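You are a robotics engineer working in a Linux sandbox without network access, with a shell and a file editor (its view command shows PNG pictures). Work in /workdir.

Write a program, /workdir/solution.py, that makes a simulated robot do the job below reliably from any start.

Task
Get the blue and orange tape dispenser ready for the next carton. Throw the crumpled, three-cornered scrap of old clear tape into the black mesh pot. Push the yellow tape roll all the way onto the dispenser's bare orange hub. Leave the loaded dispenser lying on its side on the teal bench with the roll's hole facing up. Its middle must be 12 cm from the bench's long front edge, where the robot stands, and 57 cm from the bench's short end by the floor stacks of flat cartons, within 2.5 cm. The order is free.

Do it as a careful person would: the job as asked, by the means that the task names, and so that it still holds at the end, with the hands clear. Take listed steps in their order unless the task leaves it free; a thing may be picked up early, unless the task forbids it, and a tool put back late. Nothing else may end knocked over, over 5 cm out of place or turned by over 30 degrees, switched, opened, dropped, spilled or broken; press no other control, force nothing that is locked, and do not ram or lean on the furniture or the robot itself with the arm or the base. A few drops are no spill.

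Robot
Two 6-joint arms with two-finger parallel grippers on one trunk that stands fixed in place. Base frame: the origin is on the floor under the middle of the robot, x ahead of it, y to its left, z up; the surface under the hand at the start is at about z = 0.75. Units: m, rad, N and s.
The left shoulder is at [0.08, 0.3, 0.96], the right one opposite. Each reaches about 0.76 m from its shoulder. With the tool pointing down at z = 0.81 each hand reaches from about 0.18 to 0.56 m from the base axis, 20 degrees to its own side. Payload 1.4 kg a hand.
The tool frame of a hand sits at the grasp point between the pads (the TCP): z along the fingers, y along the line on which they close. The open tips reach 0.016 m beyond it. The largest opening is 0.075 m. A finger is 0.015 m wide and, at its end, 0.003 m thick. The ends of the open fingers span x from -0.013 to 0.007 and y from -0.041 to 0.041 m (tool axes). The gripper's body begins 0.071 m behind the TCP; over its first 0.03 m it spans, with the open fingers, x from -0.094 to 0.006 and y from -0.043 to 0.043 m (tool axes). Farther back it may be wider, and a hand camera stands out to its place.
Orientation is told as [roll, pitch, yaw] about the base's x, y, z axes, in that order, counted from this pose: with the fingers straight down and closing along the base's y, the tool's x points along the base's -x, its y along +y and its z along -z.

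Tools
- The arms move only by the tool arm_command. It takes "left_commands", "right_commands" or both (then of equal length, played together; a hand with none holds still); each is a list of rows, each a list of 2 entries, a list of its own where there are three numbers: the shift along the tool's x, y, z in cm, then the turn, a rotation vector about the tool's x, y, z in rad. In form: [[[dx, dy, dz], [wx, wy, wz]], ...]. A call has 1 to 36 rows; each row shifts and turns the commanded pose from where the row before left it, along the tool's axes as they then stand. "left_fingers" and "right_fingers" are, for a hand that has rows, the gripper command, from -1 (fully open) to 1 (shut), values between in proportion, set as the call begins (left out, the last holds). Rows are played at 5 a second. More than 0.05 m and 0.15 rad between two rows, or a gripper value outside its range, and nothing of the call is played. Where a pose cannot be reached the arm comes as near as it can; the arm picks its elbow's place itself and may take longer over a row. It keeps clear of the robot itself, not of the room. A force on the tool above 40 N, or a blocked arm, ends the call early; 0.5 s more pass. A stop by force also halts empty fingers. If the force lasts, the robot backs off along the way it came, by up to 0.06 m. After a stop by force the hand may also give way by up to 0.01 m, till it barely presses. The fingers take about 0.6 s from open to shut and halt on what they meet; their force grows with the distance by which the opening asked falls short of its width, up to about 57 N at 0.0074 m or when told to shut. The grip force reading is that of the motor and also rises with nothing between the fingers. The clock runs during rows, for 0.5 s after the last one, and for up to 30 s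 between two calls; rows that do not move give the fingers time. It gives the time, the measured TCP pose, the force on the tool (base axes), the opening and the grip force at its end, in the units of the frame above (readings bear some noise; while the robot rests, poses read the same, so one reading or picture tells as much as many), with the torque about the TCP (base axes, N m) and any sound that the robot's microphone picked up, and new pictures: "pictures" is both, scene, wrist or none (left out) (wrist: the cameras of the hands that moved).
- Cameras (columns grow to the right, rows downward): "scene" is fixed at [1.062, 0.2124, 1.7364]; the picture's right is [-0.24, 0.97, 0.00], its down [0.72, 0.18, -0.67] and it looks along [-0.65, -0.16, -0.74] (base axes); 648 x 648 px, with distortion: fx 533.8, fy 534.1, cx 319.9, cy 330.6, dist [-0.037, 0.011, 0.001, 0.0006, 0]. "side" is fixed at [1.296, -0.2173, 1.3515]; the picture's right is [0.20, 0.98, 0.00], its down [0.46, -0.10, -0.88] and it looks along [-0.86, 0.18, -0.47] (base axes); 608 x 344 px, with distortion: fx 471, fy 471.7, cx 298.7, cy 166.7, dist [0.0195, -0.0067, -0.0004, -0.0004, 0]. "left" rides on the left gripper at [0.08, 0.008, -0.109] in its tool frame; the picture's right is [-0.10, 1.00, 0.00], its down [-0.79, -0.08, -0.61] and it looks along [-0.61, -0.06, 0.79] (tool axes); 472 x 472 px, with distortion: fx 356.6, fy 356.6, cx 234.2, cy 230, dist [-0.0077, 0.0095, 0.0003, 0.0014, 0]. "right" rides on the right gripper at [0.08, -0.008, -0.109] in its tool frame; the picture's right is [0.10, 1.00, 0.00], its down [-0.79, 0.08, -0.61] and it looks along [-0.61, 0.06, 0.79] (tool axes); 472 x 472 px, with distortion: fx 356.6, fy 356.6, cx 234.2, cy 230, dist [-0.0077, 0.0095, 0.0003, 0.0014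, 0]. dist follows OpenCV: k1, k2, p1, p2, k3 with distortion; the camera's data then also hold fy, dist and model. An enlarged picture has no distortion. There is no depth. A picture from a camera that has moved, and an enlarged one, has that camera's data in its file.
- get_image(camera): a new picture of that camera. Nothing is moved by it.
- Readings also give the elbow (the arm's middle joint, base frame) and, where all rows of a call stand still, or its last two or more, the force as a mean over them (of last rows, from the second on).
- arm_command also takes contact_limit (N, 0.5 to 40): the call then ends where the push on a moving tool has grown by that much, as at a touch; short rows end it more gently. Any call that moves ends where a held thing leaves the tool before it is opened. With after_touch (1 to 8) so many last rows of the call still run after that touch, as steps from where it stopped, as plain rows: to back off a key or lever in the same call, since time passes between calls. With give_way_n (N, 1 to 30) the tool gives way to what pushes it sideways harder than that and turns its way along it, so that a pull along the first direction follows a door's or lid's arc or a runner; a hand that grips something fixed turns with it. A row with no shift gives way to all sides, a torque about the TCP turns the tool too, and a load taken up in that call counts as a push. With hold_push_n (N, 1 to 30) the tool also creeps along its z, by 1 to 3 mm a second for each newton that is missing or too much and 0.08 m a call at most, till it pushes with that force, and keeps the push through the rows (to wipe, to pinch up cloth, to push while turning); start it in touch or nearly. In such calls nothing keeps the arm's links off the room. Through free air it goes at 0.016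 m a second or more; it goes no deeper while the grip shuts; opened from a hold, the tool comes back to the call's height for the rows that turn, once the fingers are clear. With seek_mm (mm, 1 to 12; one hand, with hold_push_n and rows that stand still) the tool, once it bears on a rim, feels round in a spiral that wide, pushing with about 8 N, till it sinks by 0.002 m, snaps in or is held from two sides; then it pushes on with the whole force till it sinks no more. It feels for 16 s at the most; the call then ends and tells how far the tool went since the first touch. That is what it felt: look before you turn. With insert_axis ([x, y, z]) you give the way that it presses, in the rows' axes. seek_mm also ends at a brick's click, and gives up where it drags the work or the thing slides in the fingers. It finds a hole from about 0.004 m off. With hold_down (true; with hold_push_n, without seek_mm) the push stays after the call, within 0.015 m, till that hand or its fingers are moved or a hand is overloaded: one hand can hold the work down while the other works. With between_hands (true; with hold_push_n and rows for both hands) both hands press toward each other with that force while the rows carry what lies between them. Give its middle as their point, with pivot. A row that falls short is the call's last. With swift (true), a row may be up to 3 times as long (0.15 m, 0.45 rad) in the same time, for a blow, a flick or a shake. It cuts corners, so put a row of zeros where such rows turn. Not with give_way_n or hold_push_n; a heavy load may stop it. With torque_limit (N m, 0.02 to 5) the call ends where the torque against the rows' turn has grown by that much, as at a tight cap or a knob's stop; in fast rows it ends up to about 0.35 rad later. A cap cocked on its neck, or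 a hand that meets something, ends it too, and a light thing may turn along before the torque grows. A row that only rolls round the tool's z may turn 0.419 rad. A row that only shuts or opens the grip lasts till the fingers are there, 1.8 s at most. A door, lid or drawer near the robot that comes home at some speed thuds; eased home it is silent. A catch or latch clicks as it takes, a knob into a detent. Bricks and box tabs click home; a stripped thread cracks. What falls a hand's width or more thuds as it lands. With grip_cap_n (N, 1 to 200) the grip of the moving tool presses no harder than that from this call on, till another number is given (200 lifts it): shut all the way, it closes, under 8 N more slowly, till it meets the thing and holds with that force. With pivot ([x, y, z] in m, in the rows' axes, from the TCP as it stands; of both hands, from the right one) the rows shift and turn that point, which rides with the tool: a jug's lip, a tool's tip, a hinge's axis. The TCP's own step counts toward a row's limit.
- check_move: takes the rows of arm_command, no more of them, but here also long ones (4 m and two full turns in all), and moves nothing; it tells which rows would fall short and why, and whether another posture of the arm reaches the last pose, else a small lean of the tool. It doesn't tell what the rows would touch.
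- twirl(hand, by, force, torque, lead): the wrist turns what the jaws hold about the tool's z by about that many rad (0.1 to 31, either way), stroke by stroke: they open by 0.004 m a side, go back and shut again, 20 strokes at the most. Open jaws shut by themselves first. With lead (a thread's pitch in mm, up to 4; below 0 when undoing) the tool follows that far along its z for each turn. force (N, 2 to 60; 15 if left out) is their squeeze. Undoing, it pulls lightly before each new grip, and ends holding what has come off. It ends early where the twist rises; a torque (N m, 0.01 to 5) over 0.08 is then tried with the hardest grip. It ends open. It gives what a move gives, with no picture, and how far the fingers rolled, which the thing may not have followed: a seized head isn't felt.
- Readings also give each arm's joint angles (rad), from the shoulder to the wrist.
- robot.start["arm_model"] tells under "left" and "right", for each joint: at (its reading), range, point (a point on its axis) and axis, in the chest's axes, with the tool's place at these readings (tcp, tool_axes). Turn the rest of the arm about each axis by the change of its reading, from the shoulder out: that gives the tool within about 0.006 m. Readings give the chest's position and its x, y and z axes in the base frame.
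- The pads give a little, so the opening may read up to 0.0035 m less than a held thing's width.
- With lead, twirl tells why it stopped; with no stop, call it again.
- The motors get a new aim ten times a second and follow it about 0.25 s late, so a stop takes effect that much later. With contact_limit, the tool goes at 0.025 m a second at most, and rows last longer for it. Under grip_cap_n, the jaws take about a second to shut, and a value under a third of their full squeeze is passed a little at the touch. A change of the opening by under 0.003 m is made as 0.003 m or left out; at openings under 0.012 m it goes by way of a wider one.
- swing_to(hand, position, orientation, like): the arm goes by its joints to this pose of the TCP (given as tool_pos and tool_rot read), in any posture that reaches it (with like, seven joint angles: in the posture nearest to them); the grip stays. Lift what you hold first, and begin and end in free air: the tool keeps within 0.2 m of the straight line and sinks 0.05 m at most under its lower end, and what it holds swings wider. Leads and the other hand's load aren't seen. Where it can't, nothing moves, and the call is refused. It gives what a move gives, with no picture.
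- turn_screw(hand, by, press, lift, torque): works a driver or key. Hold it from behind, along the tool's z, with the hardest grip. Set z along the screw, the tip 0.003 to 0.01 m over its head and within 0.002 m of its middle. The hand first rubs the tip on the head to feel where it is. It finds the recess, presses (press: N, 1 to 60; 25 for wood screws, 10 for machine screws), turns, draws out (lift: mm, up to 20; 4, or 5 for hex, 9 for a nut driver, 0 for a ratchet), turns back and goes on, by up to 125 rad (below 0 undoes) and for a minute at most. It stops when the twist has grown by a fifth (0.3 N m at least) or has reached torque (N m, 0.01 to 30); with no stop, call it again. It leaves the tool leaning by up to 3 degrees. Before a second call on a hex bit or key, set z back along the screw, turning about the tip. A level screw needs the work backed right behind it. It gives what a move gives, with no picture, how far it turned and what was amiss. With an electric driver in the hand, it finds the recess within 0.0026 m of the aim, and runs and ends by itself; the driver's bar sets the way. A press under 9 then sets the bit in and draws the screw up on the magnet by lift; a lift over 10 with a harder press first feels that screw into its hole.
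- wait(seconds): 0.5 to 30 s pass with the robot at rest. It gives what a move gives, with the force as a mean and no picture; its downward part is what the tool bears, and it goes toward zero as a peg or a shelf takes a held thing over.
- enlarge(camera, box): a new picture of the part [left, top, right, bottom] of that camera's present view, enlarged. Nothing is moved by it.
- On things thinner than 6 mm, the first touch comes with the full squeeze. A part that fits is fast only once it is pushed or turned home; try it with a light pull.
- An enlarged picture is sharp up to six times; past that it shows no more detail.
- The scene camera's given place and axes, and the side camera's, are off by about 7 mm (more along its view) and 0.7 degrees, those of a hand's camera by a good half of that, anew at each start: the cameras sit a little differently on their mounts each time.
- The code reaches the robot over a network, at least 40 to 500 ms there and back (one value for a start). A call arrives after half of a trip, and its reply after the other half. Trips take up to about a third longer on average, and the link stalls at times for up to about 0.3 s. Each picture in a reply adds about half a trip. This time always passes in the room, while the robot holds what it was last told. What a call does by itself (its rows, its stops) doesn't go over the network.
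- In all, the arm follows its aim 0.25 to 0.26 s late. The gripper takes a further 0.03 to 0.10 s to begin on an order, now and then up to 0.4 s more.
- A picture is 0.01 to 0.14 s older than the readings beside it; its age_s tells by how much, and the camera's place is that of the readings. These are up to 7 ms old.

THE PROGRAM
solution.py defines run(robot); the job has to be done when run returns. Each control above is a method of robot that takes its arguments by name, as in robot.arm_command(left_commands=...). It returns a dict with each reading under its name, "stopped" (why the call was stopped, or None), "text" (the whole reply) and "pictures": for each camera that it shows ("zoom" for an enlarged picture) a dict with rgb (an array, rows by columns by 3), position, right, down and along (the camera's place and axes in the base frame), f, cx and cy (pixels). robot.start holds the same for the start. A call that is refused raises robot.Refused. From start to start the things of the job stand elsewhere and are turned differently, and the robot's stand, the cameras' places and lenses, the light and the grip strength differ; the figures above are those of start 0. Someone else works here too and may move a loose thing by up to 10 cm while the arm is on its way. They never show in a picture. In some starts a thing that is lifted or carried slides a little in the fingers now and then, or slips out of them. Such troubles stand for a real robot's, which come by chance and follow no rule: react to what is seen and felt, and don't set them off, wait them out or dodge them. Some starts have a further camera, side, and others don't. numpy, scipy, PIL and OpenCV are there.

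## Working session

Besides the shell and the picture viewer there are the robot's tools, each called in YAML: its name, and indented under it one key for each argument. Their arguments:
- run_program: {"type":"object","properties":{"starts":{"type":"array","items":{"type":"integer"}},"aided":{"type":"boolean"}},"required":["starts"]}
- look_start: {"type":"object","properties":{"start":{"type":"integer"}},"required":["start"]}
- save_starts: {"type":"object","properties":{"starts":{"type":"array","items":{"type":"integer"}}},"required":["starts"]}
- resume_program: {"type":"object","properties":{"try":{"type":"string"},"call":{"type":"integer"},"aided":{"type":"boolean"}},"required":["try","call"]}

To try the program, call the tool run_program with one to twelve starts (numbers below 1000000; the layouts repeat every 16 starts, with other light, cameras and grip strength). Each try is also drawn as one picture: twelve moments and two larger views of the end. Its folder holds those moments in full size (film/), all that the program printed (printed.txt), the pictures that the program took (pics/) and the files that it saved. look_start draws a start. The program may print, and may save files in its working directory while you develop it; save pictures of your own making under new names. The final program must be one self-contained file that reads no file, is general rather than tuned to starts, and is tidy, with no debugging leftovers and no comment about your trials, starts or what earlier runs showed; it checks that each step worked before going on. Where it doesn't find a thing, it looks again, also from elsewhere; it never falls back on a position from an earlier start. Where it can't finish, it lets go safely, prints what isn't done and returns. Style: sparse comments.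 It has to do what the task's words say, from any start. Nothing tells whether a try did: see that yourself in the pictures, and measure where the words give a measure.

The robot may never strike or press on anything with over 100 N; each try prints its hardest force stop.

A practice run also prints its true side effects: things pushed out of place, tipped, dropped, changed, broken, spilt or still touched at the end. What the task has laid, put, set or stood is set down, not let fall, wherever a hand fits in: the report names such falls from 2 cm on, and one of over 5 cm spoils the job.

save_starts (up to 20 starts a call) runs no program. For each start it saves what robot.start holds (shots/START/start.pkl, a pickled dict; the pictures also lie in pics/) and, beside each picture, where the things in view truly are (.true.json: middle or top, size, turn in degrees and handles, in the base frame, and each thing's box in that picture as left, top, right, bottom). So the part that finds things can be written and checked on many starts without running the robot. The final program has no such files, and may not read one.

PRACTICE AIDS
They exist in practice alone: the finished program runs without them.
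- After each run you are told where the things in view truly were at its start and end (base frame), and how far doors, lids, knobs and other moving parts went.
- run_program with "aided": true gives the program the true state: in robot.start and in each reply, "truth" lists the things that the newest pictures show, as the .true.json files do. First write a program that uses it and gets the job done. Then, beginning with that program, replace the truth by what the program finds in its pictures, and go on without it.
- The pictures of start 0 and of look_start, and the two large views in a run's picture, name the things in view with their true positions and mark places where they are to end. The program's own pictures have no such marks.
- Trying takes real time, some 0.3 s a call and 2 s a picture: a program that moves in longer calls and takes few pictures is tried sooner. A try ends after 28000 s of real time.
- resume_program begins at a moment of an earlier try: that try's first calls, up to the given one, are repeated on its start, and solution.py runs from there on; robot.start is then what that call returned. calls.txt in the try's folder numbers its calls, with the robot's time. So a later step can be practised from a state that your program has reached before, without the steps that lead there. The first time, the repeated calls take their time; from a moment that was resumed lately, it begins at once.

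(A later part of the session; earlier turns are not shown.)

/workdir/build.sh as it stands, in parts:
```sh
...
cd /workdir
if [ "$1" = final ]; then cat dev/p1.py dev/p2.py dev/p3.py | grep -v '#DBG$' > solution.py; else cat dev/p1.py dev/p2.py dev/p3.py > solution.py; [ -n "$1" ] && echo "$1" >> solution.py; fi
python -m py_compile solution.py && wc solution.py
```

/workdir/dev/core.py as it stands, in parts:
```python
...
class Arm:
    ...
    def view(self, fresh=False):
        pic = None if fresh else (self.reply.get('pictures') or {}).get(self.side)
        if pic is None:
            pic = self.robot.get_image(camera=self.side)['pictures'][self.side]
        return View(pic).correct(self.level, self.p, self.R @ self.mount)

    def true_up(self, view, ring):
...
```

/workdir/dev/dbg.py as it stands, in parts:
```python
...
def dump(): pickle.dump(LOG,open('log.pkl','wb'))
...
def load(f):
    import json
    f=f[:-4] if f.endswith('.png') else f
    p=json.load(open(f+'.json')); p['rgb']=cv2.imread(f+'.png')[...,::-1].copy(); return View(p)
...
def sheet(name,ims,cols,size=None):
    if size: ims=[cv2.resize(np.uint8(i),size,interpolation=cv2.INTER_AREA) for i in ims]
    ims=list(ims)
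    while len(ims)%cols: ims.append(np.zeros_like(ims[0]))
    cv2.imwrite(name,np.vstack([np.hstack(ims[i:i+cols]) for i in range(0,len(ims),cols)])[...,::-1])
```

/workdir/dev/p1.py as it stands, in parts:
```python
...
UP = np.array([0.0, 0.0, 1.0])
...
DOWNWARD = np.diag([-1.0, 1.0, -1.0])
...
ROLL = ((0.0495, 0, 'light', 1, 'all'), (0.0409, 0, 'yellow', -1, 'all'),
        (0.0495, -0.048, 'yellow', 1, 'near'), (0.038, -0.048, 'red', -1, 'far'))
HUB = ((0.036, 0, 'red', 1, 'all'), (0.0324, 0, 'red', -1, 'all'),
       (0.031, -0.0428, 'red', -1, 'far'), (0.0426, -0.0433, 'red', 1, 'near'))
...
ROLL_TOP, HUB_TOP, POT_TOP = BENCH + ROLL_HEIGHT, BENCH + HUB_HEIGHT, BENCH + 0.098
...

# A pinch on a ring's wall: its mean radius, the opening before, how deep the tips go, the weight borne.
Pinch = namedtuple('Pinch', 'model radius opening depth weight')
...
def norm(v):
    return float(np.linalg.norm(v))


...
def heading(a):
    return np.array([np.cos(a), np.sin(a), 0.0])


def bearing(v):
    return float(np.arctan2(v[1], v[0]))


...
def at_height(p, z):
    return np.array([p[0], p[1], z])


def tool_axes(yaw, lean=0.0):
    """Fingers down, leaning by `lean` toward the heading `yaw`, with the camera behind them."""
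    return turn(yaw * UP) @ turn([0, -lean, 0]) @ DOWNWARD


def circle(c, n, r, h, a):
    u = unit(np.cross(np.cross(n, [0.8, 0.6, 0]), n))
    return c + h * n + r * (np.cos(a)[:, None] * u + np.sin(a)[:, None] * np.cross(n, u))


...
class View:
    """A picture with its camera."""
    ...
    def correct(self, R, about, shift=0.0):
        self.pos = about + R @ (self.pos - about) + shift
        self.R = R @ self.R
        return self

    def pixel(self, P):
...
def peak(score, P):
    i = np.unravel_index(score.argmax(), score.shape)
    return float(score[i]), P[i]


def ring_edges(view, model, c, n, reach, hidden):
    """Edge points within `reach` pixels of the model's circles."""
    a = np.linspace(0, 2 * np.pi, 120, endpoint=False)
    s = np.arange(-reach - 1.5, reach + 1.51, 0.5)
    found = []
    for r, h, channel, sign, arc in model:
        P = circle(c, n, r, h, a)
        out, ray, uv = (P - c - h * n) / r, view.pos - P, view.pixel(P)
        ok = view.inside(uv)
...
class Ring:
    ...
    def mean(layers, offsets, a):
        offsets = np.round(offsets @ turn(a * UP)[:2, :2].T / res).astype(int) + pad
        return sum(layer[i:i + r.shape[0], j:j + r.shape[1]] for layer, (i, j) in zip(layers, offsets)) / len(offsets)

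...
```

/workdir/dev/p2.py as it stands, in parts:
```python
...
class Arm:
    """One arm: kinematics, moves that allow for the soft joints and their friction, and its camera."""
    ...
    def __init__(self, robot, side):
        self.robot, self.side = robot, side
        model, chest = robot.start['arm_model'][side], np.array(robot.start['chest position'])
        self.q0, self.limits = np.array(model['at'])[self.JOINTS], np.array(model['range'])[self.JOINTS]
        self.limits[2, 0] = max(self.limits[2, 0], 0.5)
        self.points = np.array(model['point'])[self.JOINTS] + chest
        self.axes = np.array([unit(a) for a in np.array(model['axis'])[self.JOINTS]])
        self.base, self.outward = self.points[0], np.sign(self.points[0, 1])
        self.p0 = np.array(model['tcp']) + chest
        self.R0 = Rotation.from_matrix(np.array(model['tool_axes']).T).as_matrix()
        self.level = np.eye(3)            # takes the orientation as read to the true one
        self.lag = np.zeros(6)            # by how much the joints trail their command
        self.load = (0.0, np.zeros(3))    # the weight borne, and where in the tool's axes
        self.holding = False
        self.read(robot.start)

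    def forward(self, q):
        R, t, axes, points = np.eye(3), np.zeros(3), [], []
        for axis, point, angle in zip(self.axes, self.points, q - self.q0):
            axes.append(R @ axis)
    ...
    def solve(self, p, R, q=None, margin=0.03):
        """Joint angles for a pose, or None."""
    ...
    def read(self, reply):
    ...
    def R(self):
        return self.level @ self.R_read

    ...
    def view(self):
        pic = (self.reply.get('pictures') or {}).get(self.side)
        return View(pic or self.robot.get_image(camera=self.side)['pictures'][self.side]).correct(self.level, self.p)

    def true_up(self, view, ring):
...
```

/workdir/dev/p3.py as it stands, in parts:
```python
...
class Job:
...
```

```bash
cd /workdir && cat dev/dbg.py && cat > t5.py <<'E'
import pickle,sys
for f in 'p1 p2 p3 dbg'.split(): exec(open(f'dev/{f}.py').read())
ims=[]
for s in range(0,8):
    st=pickle.load(open(f'shots/{s}/start.pkl','rb'))
    for side in ('left','right'):
        v=View(st['pictures'][side]); p=np.array(st[side+'_tool_pos']); R=Rotation.from_euler('xyz',st[side+'_tool_rot']).as_matrix()@DOWNWARD
        o=st[side+'_opening']
        im=np.clip(255*(v.rgb/255.)**.6,0,255).astype(np.uint8).copy()
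        im=cv2.resize(im,None,fx=2,fy=2,interpolation=cv2.INTER_CUBIC)
        for sg in (-1,1):
            for P in ([.006,sg*o/2,.016],[.006,sg*(o/2+.003),.016],[-.007,sg*o/2,.016],[.006,sg*o/2,-.03],[.006,sg*o/2,-.06]):
                u=v.pixel(p+R@np.array(P))*2+.5; cv2.circle(im,tuple(int(x) for x in u),2,(255,0,0),-1)
        ims.append(im[260:660,100:860])
        print(s,side,(R.T@(v.pos-p)).round(4),v.f,v.c)
rows=[np.hstack(ims[i:i+2]) for i in range(0,8,2)]
cv2.imwrite('v/a.png',np.vstack(rows)[...,::-1])
E
python t5.py
```

```text
def truth(r=None):
    T={}
    for x in ([r] if r else LOG):
        for t in x.get('truth') or []:
            if 'centre' in t or 'mat' in t['name']: T[t['name']]=t
    return T
def zoom(robot,cam,pt,half=.09):
    v=View(robot.start['pictures'][cam]); u,w=v.pixel(np.array(pt)); h=half/v.grain(np.array(pt))
    u=np.clip(u,h,v.w-h); w=np.clip(w,h,v.h-h)
    r=robot.enlarge(camera=cam,box=[int(u-h),int(w-h),int(u+h),int(w+h)]); LOG.append(r); return r
def dump(): pickle.dump(LOG,open('log.pkl','wb'))
def draw(v,rings,s=2):
    im=cv2.resize(v.rgb,None,fx=s,fy=s,interpolation=cv2.INTER_CUBIC)
    for model,g in rings:
        for r,h,*_ in model:
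            for p in v.pixel(circle(g.c,g.n,r,h,np.arange(90)*2*np.pi/90)): cv2.circle(im,tuple(np.clip((p+.5)*s-.5,-9999,9999).round().astype(int).tolist()),1,(255,255,255),-1)
        for e in getattr(g,'edges',[]):
            for p,w in zip(e[3],e[5]):
                if w>.3: cv2.circle(im,tuple(((p+.5)*s-.5).round().astype(int).tolist()),1,(255,0,255),-1)
    return im
def load(f):
    import json
    f=f[:-4] if f.endswith('.png') else f
    p=json.load(open(f+'.json')); p['rgb']=cv2.imread(f+'.png')[...,::-1].copy(); return View(p)
def true_start(i):
    import json,glob
    T={}
    for f in glob.glob(f'shots/{i}/pics/*.true.json'):
        for t in json.load(open(f))['things']:
            if 'centre' in t or 'mat' in t['name']: T[t['name']]=t
    return T
def sheet(name,ims,cols,size=None):
    if size: ims=[cv2.resize(np.uint8(i),size,interpolation=cv2.INTER_AREA) for i in ims]
    ims=list(ims)
    while len(ims)%cols: ims.append(np.zeros_like(ims[0]))
    cv2.imwrite(name,np.vstack([np.hstack(ims[i:i+cols]) for i in range(0,len(ims),cols)])[...,::-1])
0 left [ 0.0804  0.0084 -0.1088] [356.6 356.6] [234.2 230. ]
0 right [ 0.0802 -0.0074 -0.1087] [356.6 356.6] [234.2 230. ]
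1 left [ 0.0806  0.0084 -0.1087] [356.6 356.6] [234.2 230. ]
1 right [ 0.0802 -0.0071 -0.1089] [356.6 356.6] [234.2 230. ]
2 left [ 0.0804  0.0084 -0.1083] [356.6 356.6] [234.2 230. ]
2 right [ 0.0801 -0.0073 -0.1088] [356.6 356.6] [234.2 230. ]
3 left [ 0.0809  0.0081 -0.1088] [356.6 356.6] [234.2 230. ]
3 right [ 0.0801 -0.0076 -0.1087] [356.6 356.6] [234.2 230. ]
4 left [ 0.0805  0.0084 -0.1086] [356.6 356.6] [234.2 230. ]
4 right [ 0.0801 -0.0075 -0.1091] [356.6 356.6] [234.2 230. ]
5 left [ 0.081   0.0084 -0.1084] [356.6 356.6] [234.2 230. ]
5 right [ 0.08   -0.0076 -0.1088] [356.6 356.6] [234.2 230. ]
6 left [ 0.0804  0.0086 -0.1086] [356.6 356.6] [234.2 230. ]
6 right [ 0.0803 -0.0073 -0.1086] [356.6 356.6] [234.2 230. ]
7 left [ 0.0803  0.0085 -0.1083] [356.6 356.6] [234.2 230. ]
7 right [ 0.0803 -0.0072 -0.1091] [356.6 356.6] [234.2 230. ]
```

View /workdir/v/a.png

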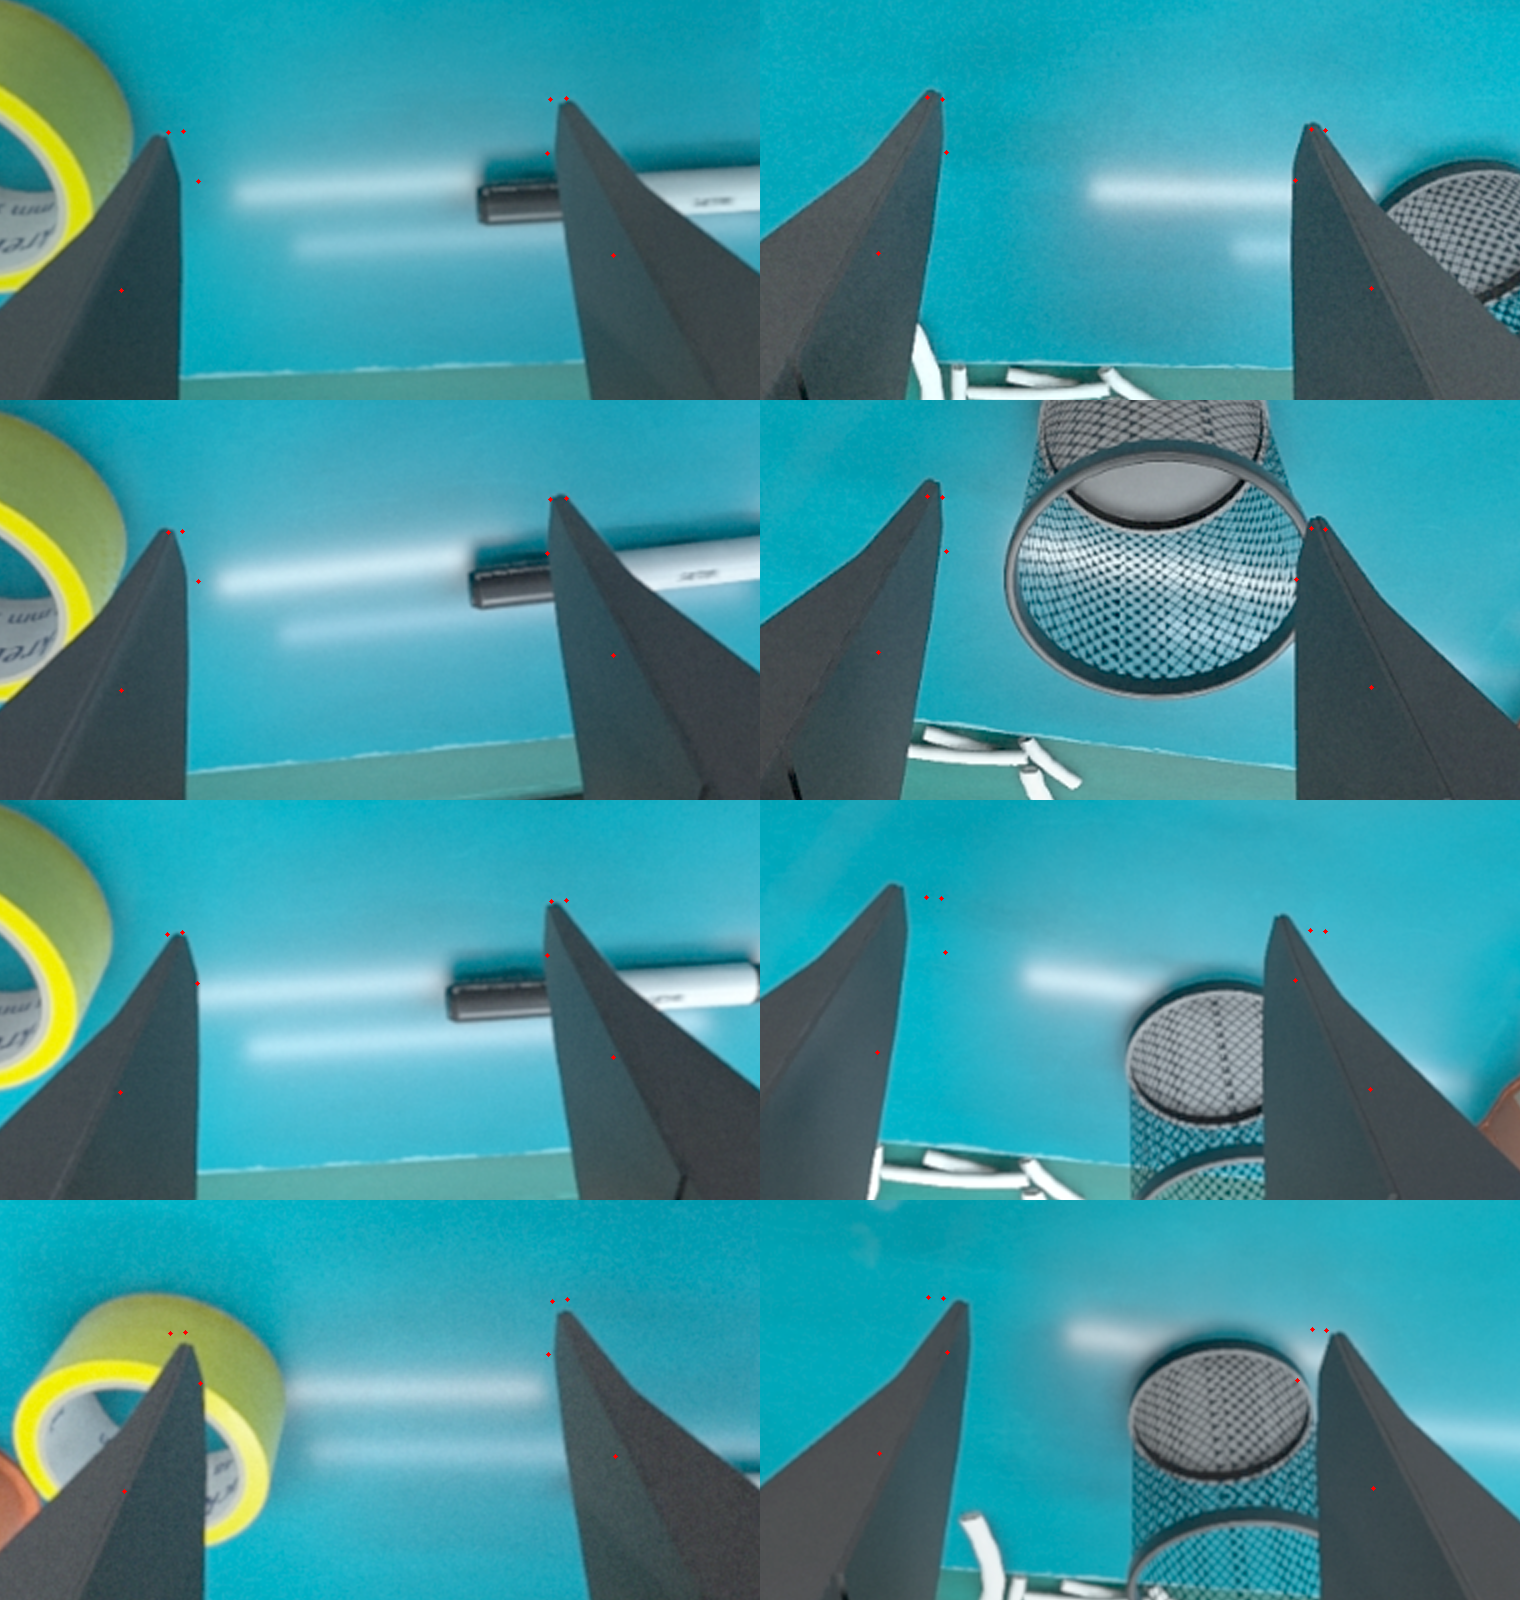

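```bash
cd /workdir && cat > t5.py <<'E'
import pickle,sys,time
for f in 'p1 p2 p3 dbg'.split(): exec(open(f'dev/{f}.py').read())
def outline(par):
    a,b,c,d=par
    return np.array([(0.006,0.002+a,0.016-0.026),(0.006,0.002,0.016),(0.006,0.0,0.016),(b,0,0.016),(b-c,0,0.016-0.026)])
def mount_error(view,p,R,opening,O):
    light=ndi.gaussian_filter(np.log(view.rgb[...,1]+15.0),1)
    share=np.linspace(0,1,9)[:,None,None]
    pts=[];outs=[]
    for side in (-1,1):
        C=p+((O+[0,opening/2,0])*[1,side,1])@R.T
        uv=view.pixel(C); d=np.diff(uv,axis=0); out=d[:,::-1]*[1,-1]/np.linalg.norm(d,axis=1)[:,None]
        out*=np.sign(-out[1,1])
        pts.append((C[:-1]+share*np.diff(C,axis=0)).reshape(-1,3)); outs.append(np.broadcast_to(out,(9,)+out.shape).reshape(-1,2))
    pts=np.vstack(pts); outs=np.vstack(outs); best=np.zeros(3)
    for step,n,w in ((0.0012,10,3),(0.0003,5,1.5)):
        shifts=best+step*np.array(list(product(range(-n,n+1),repeat=3)))
        uv=view.pixel(pts-shifts[:,None])
        at=lambda q: ndi.map_coordinates(light,[q[...,1],q[...,0]],order=1)
        sc,best=peak(np.clip(at(uv+w*outs)-at(uv-w*outs),-.1,0.5).mean(1),shifts)
    return sc,best,pts
D=[]
for s in range(96):
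    st=pickle.load(open(f'shots/{s}/start.pkl','rb'))
    for side in ('left','right'):
        v=View(st['pictures'][side]); p=np.array(st[side+'_tool_pos']); R=Rotation.from_euler('xyz',st[side+'_tool_rot']).as_matrix()@DOWNWARD
        D.append((v,p,R,st[side+'_opening']))
if __name__=='__main__':
    for par in product((.004,.006,.008),(-.004,-.007,-.01),(.018,.026)):
        r=[mount_error(*d,outline((*par,0))) for d in D[:10]]
        print(par,np.mean([x[0] for x in r]).round(3),(1000*np.mean([d[2].T@x[1] for x,d in zip(r,D)],0)).round(1))
E
time python t5.py
```

```text
(0.004, -0.004, 0.018) 0.421 [-1.9  0.4  1.1]
(0.004, -0.004, 0.026) 0.461 [-2.5  0.5  2.2]
(0.004, -0.007, 0.018) 0.46 [-2.4  0.5  2. ]
(0.004, -0.007, 0.026) 0.443 [-2.8  0.4  2.7]
(0.004, -0.01, 0.018) 0.461 [-2.7  0.4  2.5]
(0.004, -0.01, 0.026) 0.411 [-3.   0.4  3. ]
(0.006, -0.004, 0.018) 0.46 [-1.1  0.5  0.5]
(0.006, -0.004, 0.026) 0.465 [-1.7  0.5  1.7]
(0.006, -0.007, 0.018) 0.472 [-1.5  0.6  1.4]
(0.006, -0.007, 0.026) 0.436 [-2.   0.5  2.2]
(0.006, -0.01, 0.018) 0.46 [-1.9  0.5  2.1]
(0.006, -0.01, 0.026) 0.392 [-2.3  0.5  2.9]
(0.008, -0.004, 0.018) 0.426 [-0.6  0.4 -0. ]
(0.008, -0.004, 0.026) 0.417 [-1.5  0.5  1.4]
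(0.008, -0.007, 0.018) 0.426 [-1.2  0.5  0.9]
(0.008, -0.007, 0.026) 0.385 [-1.8  0.4  1.8]
(0.008, -0.01, 0.018) 0.408 [-1.9  0.5  2. ]
(0.008, -0.01, 0.026) 0.345 [-2.2  0.5  2.5]
real	0m17.057s
user	0m15.675s
sys	0m1.461s
```

```bash
cd /workdir && cat > t6.py <<'E'
from t5 import *
O=np.array([(0.006,0.0075,-0.01),(0.006,0.0015,0.016),(0.006,0,0.016),(-0.006,0,0.016),(-0.026,0,-0.01)])
r=[mount_error(*d,O) for d in D]
sc=np.array([x[0] for x in r]); E=1000*np.array([d[2].T@x[1] for x,d in zip(r,D)])
print(np.sort(sc)[:12].round(2),sc.mean()); print(E.mean(0),E.std(0),np.abs(E).max(0)); print(E[::2].mean(0),E[1::2].mean(0))
ims=[]
for i in list(np.argsort(sc)[:8])+list(np.argsort(-np.abs(E).max(1))[:4]):
    v=D[i][0]; im=cv2.resize(np.clip(255*(v.rgb/255.)**.6,0,255).astype(np.uint8),None,fx=2,fy=2,interpolation=cv2.INTER_CUBIC)
    for u in v.pixel(r[i][2]-r[i][1])*2+.5: cv2.circle(im,tuple(int(x) for x in u),1,(255,0,0),-1)
    ims.append(im[300:580,180:780]); print(i,sc[i].round(2),E[i].round(1))
sheet('v/a.png',ims,3)
E
time python t6.py
```

```text
[0.38 0.38 0.38 0.39 0.4  0.4  0.41 0.41 0.42 0.42 0.42 0.42] 0.4661981077869644
[-0.5893 -0.3773  1.3408] [3.1446 2.7049 4.0143] [ 8.4378  7.8031 12.0393]
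[-0.8212 -0.3339  1.2805] [-0.3573 -0.4206  1.4012]
91 0.38 [-5.7  0.   6.9]
145 0.38 [-3.9 -1.7  7.5]
27 0.38 [ 0.6 -1.8  1.5]
123 0.39 [ 0.  -0.3  2.4]
113 0.4 [ 0.9 -3.3  3.6]
21 0.4 [-3.3  4.8  4.5]
49 0.41 [-5.7 -2.4  2.1]
155 0.41 [3.6 0.3 2.4]
32 0.46 [  7.1   0.5 -12. ]
133 0.47 [-3.6 -3.2 10.8]
85 0.43 [-8.2  3.3 10.8]
80 0.42 [-3.8  2.9 10.5]
real	0m18.077s
user	0m16.733s
sys	0m1.530s
```

View /workdir/v/a.png

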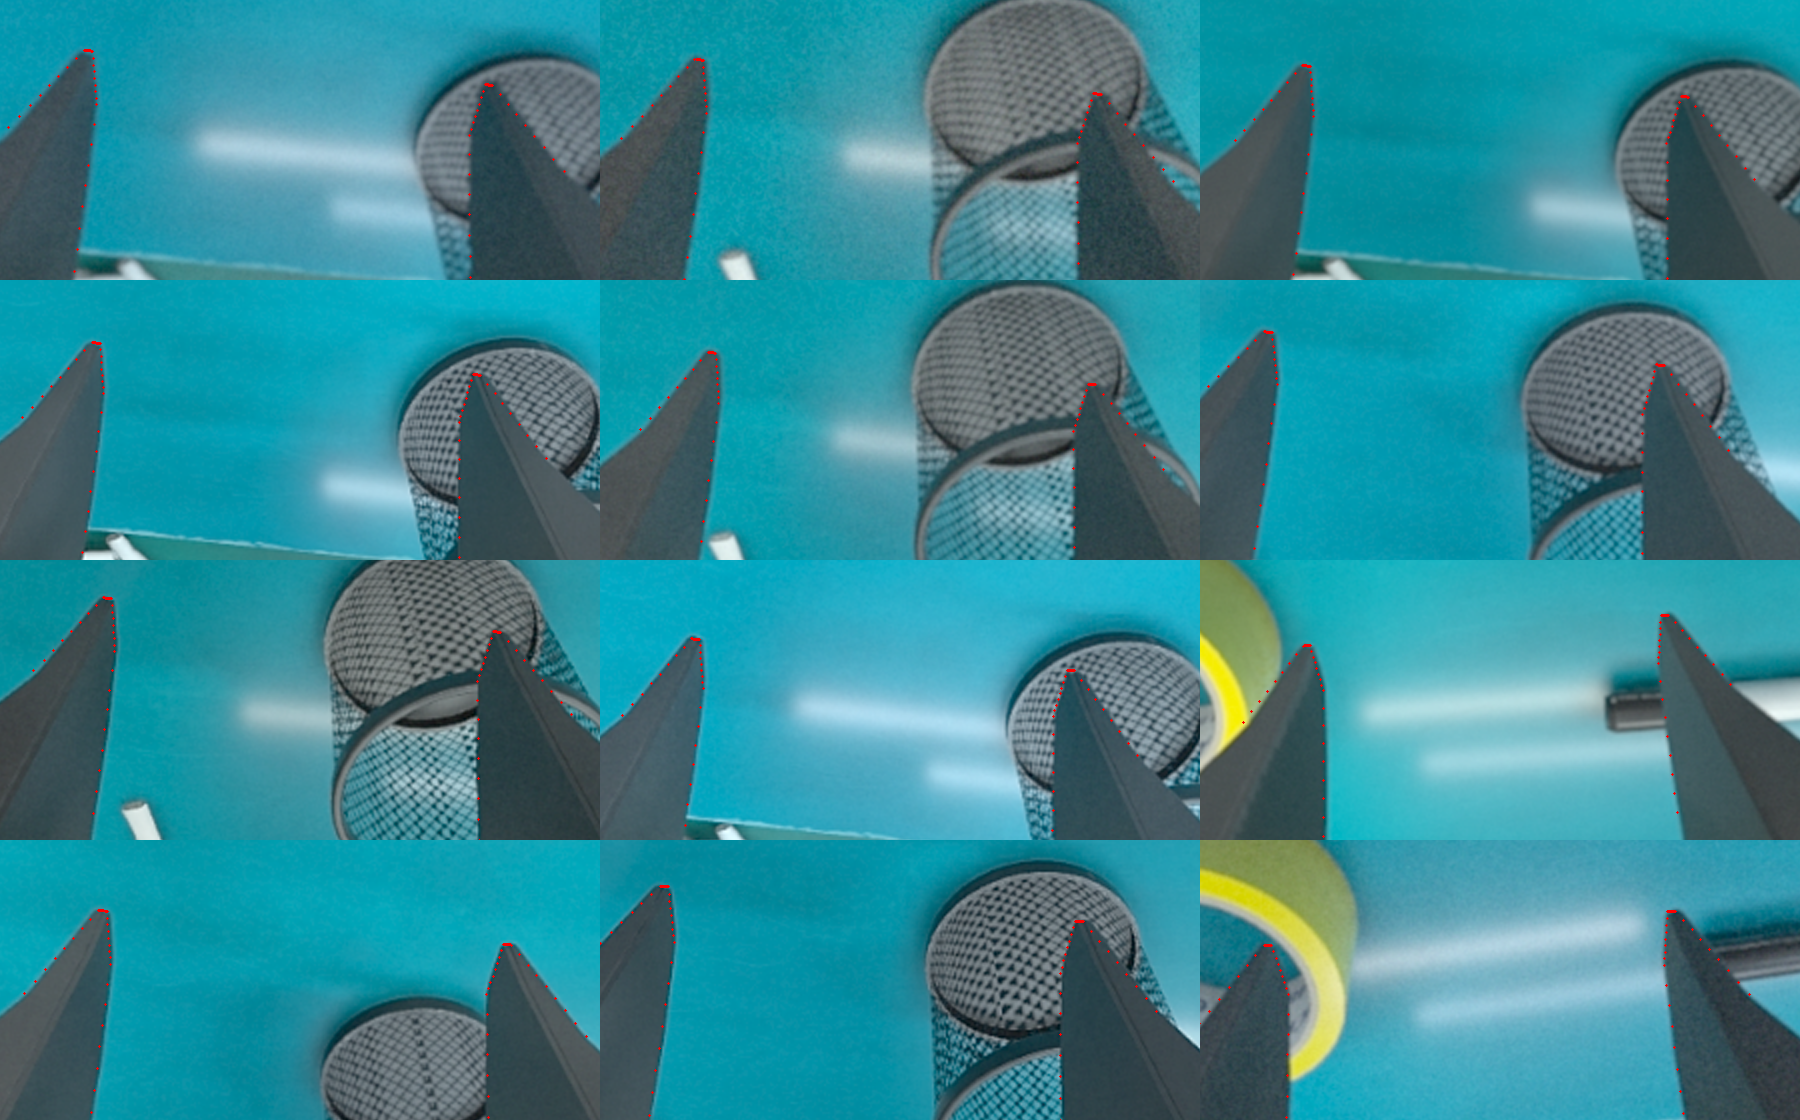

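```bash
cd /workdir && python - <<'E'
import re
s=open('dev/p1.py').read()
s=s.replace('''# A pinch on a ring's wall''','''# A fingertip's outline as the hand's camera sees it, in the tool's axes, from its inner face.
FINGER = 0.001 * np.array([(6.5, 7.5, -11), (6.5, 1.5, 15), (6.5, 0, 15), (-5.5, 0, 15), (-25.5, 0, -11)])

# A pinch on a ring's wall''')
s=s.replace('''def ring_edges(view''','''def camera_shift(view, p, R, opening):
    """By how much a hand's camera sits off its given place, from the outline of the fingertips."""
    light = ndi.gaussian_filter(np.log(view.rgb[..., 1] + 15.0), 1)
    corners = np.array([p + (FINGER + [0, opening / 2, 0]) * [1, side, 1] @ R.T for side in (-1, 1)])
    points = np.linspace(corners[:, :-1], corners[:, 1:], 9)
    out = np.diff(view.pixel(corners), axis=1)[..., ::-1] * [1, -1]
    out *= -np.sign(out[:, 1:2, 1:]) / np.linalg.norm(out, axis=-1, keepdims=True)
    shift = np.zeros(3)
    for step, n, width in ((0.0013, 10, 3), (0.0003, 5, 1.5)):
        shifts = shift + step * np.array(list(product(range(-n, n + 1), repeat=3)))
        uv = view.pixel(points - shifts[:, None, None, None])
        outer, inner = (ndi.map_coordinates(light, [q[..., 1], q[..., 0]], order=1) for q in (uv + width * out, uv - width * out))
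        score, shift = peak(np.clip(outer - inner, -0.1, 0.5).mean((1, 2, 3)), shifts)
    return shift * (score > 0.25)


def ring_edges(view''',1)
open('dev/p1.py','w').write(s)
s=open('dev/p2.py').read()
s=s.replace('''        self.read(robot.start)

''','''        self.read(robot.start)
        self.mount = np.zeros(3)
        self.mount = self.R.T @ camera_shift(self.view(), self.p, self.R, self.opening)

''',1)
s=s.replace(".correct(self.level, self.p)\n",".correct(self.level, self.p, self.R @ self.mount)\n")
open('dev/p2.py','w').write(s)
E
cat > dev/e5.py <<'E'

def quiet(f,*a,**k):
    import io,contextlib
    with contextlib.redirect_stdout(io.StringIO()): return f(*a,**k)
def run(robot):
    T={t['name']:t for t in robot.start['truth'] if 'centre' in t}
    J=Job(robot); quiet(J.park); out=[]
    things=[(ROLL,at_height(T['new tape roll']['centre'],ROLL_TOP)),(HUB,at_height(T['tape hub']['centre'],HUB_TOP))]
    for A in J.arms:
        print(A.side,'mount',(1000*A.mount).round(1))
        for model,c in things:
            b=bearing(c-A.base)
            for aside,lean in ((0,0),(1,0),(-1,0),(0,.35),(.5,.6),(-.5,.6),(0,.8)):
                R=tool_axes(b+aside,lean)
                cam=c-.26*heading(b+aside)*np.sin(lean+.2)+.26*np.cos(lean+.2)*UP
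                p=cam-R@[.08,0,-.109]; p[2]=max(p[2],.9)
                if A.solve(p,R,margin=.1) is None: continue
                try: quiet(A.travel,p,R,look=True)
                except Retry as e: print(e); continue
                v=A.view(); g=quiet(find_ring,v,model,c,.12,(.88,.92,.96,1,1.04,1.08,1.12))
                if g: out.append(dict(side=A.side,q=A.q,p=A.p,R=A.R,c=g.c,n=g.n,true=c,seen=g.seen,lag=A.lag,lean=lean,aside=aside))
        quiet(A.park)
    pickle.dump((out,{k:v for k,v in robot.start.items() if k!='pictures'}),open('cal.pkl','wb')); print(len(out))
E
cat dev/p1.py dev/p2.py dev/p3.py dev/e5.py > solution.py; python -m py_compile solution.py; python - <<'E'
import pickle
for f in 'p1 p2 p3 dbg'.split(): exec(open(f'dev/{f}.py').read())
class Rb: pass
E=[]
import time; t=time.time()
for s in range(24):
    r=Rb(); r.start=pickle.load(open(f'shots/{s}/start.pkl','rb'))
    E+=[Arm(r,k).mount for k in ('left','right')]
print(np.mean(E,0),np.std(E,0),(time.time()-t)/48)
E
```

```text
[ 0.0003 -0.0005  0.0002] [0.0032 0.0026 0.0041] 0.09436099727948506
```

run_program:
  starts: [100,101,102,107]
  aided: true

```text
start 100: the program ran to its end; ended at 45 s after 18 calls; force stops 0; side effects: none; picture: runs/013_start100/film.png
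truly, at the start (base frame, m): crumpled tape scrap middle [0.306, 0.021, 0.755], turned 15.0 degrees; pen pot top [0.485, -0.169, 0.754], turned -56.0 degrees; tape hub middle [0.443, 0.049, 0.773], turned to -0.1 degrees (shut 0.0, open 360.0); tape dispenser middle [0.454, 0.024, 0.78], turned 118.0 degrees; teal bench mat top [0.43, 0.12, 0.75], turned -90.0 degrees; new tape roll middle [0.45, 0.2, 0.774], turned -90.0 degrees; pen pot middle [0.485, -0.169, 0.799], turned -56.0 degrees; marker pen middle [0.5, 0.45, 0.759], turned -90.0 degrees; sleeve offcut middle [0.605, -0.36, 0.751], turned -90.0 degrees; sleeve offcut middle [0.632, -0.298, 0.75], turned -89.0 degrees; sleeve offcut middle [0.63, -0.289, 0.747], turned -90.0 degrees; sleeve offcut middle [0.635, -0.246, 0.747], turned -90.0 degrees; sleeve offcut middle [0.649, -0.345, 0.747], turned -90.0 degrees; tape brake middle [0.402, 0.027, 0.78], turned to -0.0 degrees (shut 0.0, open 7.0); sleeve offcut middle [0.671, -0.244, 0.747], turned -90.0 degrees; pressure roller middle [0.509, -0.004, 0.78], turned to 0.0 degrees (shut 0.0, open 360.0)
truly, at the end (base frame, m): crumpled tape scrap middle [0.306, 0.021, 0.755], turned 15.0 degrees; pen pot top [0.485, -0.169, 0.754], turned -56.0 degrees; tape hub middle [0.443, 0.049, 0.773], turned to -0.1 degrees (shut 0.0, open 360.0); tape dispenser middle [0.454, 0.024, 0.78], turned 118.0 degrees; teal bench mat top [0.43, 0.12, 0.75], turned -90.0 degrees; marker pen middle [0.5, 0.45, 0.759], turned -90.0 degrees; new tape roll middle [0.45, 0.2, 0.774], turned -90.0 degrees; pen pot middle [0.485, -0.169, 0.799], turned -56.0 degrees; sleeve offcut middle [0.605, -0.36, 0.751], turned -90.0 degrees
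truly, parts that move: tape hub turns from 0 (shut) to 360 (open) degrees: -0.1 at the start, -0.1 to -0.1 on the way, -0.1 at the end; tape brake turns from 0 (shut) to 7 (open) degrees: -0 at the start, -0 to -0 on the way, -0 at the end; pressure roller turns from 0 (shut) to 360 (open) degrees: 0 at the start, 0 to 0 on the way, 0 at the end
left mount [-1.   2.   4.3]
right mount [3.9 1.6 1. ]
14

start 101: the program ran to its end; ended at 56 s after 21 calls; force stops 0; side effects: none; picture: runs/013_start101/film.png
truly, at the start (base frame, m): crumpled tape scrap middle [0.243, -0.209, 0.755], turned -67.0 degrees; pen pot top [0.374, -0.239, 0.754], turned 117.0 degrees; tape hub middle [0.491, 0.065, 0.773], turned to -0.0 degrees (shut 0.0, open 360.0); tape dispenser middle [0.503, 0.041, 0.78], turned 120.0 degrees; teal bench mat top [0.38, 0.12, 0.75], turned -90.0 degrees; pen pot middle [0.374, -0.239, 0.799], turned 117.0 degrees; new tape roll middle [0.4, 0.2, 0.774], turned -90.0 degrees; marker pen middle [0.45, 0.45, 0.759], turned -90.0 degrees; sleeve offcut middle [0.555, -0.36, 0.751], turned -90.0 degrees; sleeve offcut middle [0.582, -0.298, 0.75], turned -89.0 degrees; sleeve offcut middle [0.58, -0.289, 0.747], turned -90.0 degrees; sleeve offcut middle [0.585, -0.246, 0.747], turned -90.0 degrees; sleeve offcut middle [0.599, -0.345, 0.747], turned -90.0 degrees; sleeve offcut middle [0.621, -0.244, 0.747], turned -90.0 degrees; tape brake middle [0.452, 0.041, 0.78], turned to -0.0 degrees (shut 0.0, open 7.0); sleeve snippet middle [0.558, 0.536, 0.751], turned -90.0 degrees
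truly, at the end (base frame, m): crumpled tape scrap middle [0.243, -0.209, 0.755], turned -67.0 degrees; pen pot top [0.374, -0.239, 0.754], turned 117.0 degrees; tape hub middle [0.491, 0.065, 0.773], turned to -0.0 degrees (shut 0.0, open 360.0); tape dispenser middle [0.503, 0.041, 0.78], turned 120.0 degrees; teal bench mat top [0.38, 0.12, 0.75], turned -90.0 degrees; marker pen middle [0.45, 0.45, 0.759], turned -90.0 degrees; pen pot middle [0.374, -0.239, 0.799], turned 117.0 degrees; new tape roll middle [0.4, 0.2, 0.774], turned -90.0 degrees; sleeve snippet middle [0.558, 0.536, 0.751], turned -90.0 degrees; sleeve offcut middle [0.555, -0.36, 0.751], turned -90.0 degrees; sleeve offcut middle [0.582, -0.298, 0.75], turned -89.0 degrees; sleeve offcut middle [0.599, -0.345, 0.747], turned -90.0 degrees
truly, parts that move: tape hub turns from 0 (shut) to 360 (open) degrees: -0 at the start, -0 to -0 on the way, -0 at the end; tape brake turns from 0 (shut) to 7 (open) degrees: -0 at the start, -0 to -0 on the way, -0 at the end; pressure roller turns from 0 (shut) to 360 (open) degrees: 0 at the start, 0 to 0 on the way, 0 at the end
left mount [ 3.6  2.6 -1.9]
right mount [-7.1  0.7 -1. ]
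17

start 102: the program ran to its end; ended at 46 s after 19 calls; force stops 0; side effects: none; picture: runs/013_start102/film.png
truly, at the start (base frame, m): crumpled tape scrap middle [0.368, -0.251, 0.755], turned -49.0 degrees; pen pot top [0.522, -0.236, 0.754], turned -142.0 degrees; tape hub middle [0.437, -0.03, 0.773], turned to -0.1 degrees (shut 0.0, open 360.0); tape dispenser middle [0.448, -0.055, 0.78], turned 118.0 degrees; teal bench mat top [0.43, 0.02, 0.75], turned -90.0 degrees; pen pot middle [0.522, -0.236, 0.799], turned -142.0 degrees; marker pen middle [0.5, 0.35, 0.759], turned -90.0 degrees; new tape roll middle [0.45, 0.1, 0.774], turned -90.0 degrees; pressure roller middle [0.503, -0.083, 0.78], turned to 0.0 degrees (shut 0.0, open 360.0); tape brake middle [0.396, -0.052, 0.78], turned to -0.0 degrees (shut 0.0, open 7.0); sleeve offcut middle [0.635, -0.346, 0.747], turned -90.0 degrees; sleeve offcut middle [0.63, -0.389, 0.747], turned -90.0 degrees; sleeve snippet middle [0.608, 0.436, 0.751], turned -90.0 degrees; sleeve offcut middle [0.632, -0.398, 0.75], turned -89.0 degrees; sleeve offcut middle [0.605, -0.46, 0.751], turned -90.0 degrees; sleeve offcut middle [0.671, -0.344, 0.747], turned -90.0 degrees
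truly, at the end (base frame, m): crumpled tape scrap middle [0.368, -0.251, 0.755], turned -49.0 degrees; pen pot top [0.522, -0.236, 0.754], turned -142.0 degrees; tape hub middle [0.437, -0.03, 0.773], turned to -0.1 degrees (shut 0.0, open 360.0); tape dispenser middle [0.448, -0.055, 0.78], turned 118.0 degrees; teal bench mat top [0.43, 0.02, 0.75], turned -90.0 degrees; marker pen middle [0.5, 0.35, 0.759], turned -90.0 degrees; pen pot middle [0.522, -0.236, 0.799], turned -142.0 degrees; sleeve offcut middle [0.605, -0.46, 0.751], turned -90.0 degrees; sleeve snippet middle [0.608, 0.436, 0.751], turned -90.0 degrees
truly, parts that move: tape hub turns from 0 (shut) to 360 (open) degrees: -0.1 at the start, -0.1 to -0.1 on the way, -0.1 at the end; pressure roller turns from 0 (shut) to 360 (open) degrees: 0 at the start, 0 to 0 on the way, 0 at the end; tape brake turns from 0 (shut) to 7 (open) degrees: -0 at the start, -0 to -0 on the way, -0 at the end
left mount [ 0.6  0.3 -0.3]
right mount [3.2 1.  1.4]
15

start 107: the program ran to its end; ended at 43 s after 17 calls; force stops 0; side effects: none; picture: runs/013_start107/film.png
truly, at the start (base frame, m): crumpled tape scrap middle [0.439, -0.148, 0.755], turned 91.0 degrees; pen pot top [0.461, -0.241, 0.754], turned 83.0 degrees; tape hub middle [0.488, 0.002, 0.773], turned to -0.1 degrees (shut 0.0, open 360.0); tape dispenser middle [0.499, -0.023, 0.78], turned 118.0 degrees; teal bench mat top [0.48, 0.07, 0.75], turned -90.0 degrees; pen pot middle [0.461, -0.241, 0.799], turned 83.0 degrees; new tape roll middle [0.5, 0.15, 0.774], turned -90.0 degrees; marker pen middle [0.55, 0.4, 0.759], turned -90.0 degrees; tape brake middle [0.447, -0.02, 0.78], turned to -0.0 degrees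 (shut 0.0, open 7.0); sleeve offcut middle [0.655, -0.41, 0.751], turned -90.0 degrees; pressure roller middle [0.554, -0.051, 0.78], turned to 0.0 degrees (shut 0.0, open 360.0); sleeve offcut middle [0.68, -0.339, 0.747], turned -90.0 degrees; sleeve offcut middle [0.682, -0.348, 0.75], turned -89.0 degrees; sleeve offcut middle [0.685, -0.296, 0.747], turned -90.0 degrees; sleeve offcut middle [0.699, -0.395, 0.747], turned -90.0 degrees; sleeve snippet middle [0.658, 0.486, 0.751], turned -90.0 degrees
truly, at the end (base frame, m): crumpled tape scrap middle [0.439, -0.148, 0.755], turned 91.0 degrees; pen pot top [0.461, -0.241, 0.754], turned 83.0 degrees; tape hub middle [0.488, 0.002, 0.773], turned to -0.1 degrees (shut 0.0, open 360.0); tape dispenser middle [0.499, -0.023, 0.78], turned 118.0 degrees; teal bench mat top [0.48, 0.07, 0.75], turned -90.0 degrees; pen pot middle [0.461, -0.241, 0.799], turned 83.0 degrees; marker pen middle [0.55, 0.4, 0.759], turned -90.0 degrees
truly, parts that move: tape hub turns from 0 (shut) to 360 (open) degrees: -0.1 at the start, -0.1 to -0.1 on the way, -0.1 at the end; tape brake turns from 0 (shut) to 7 (open) degrees: -0 at the start, -0 to -0 on the way, -0 at the end; pressure roller turns from 0 (shut) to 360 (open) degrees: 0 at the start, 0 to 0 on the way, 0 at the end
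left mount [-1.9 -3.2  2.9]
right mount [-1.3  2.9 -1.2]
13
```

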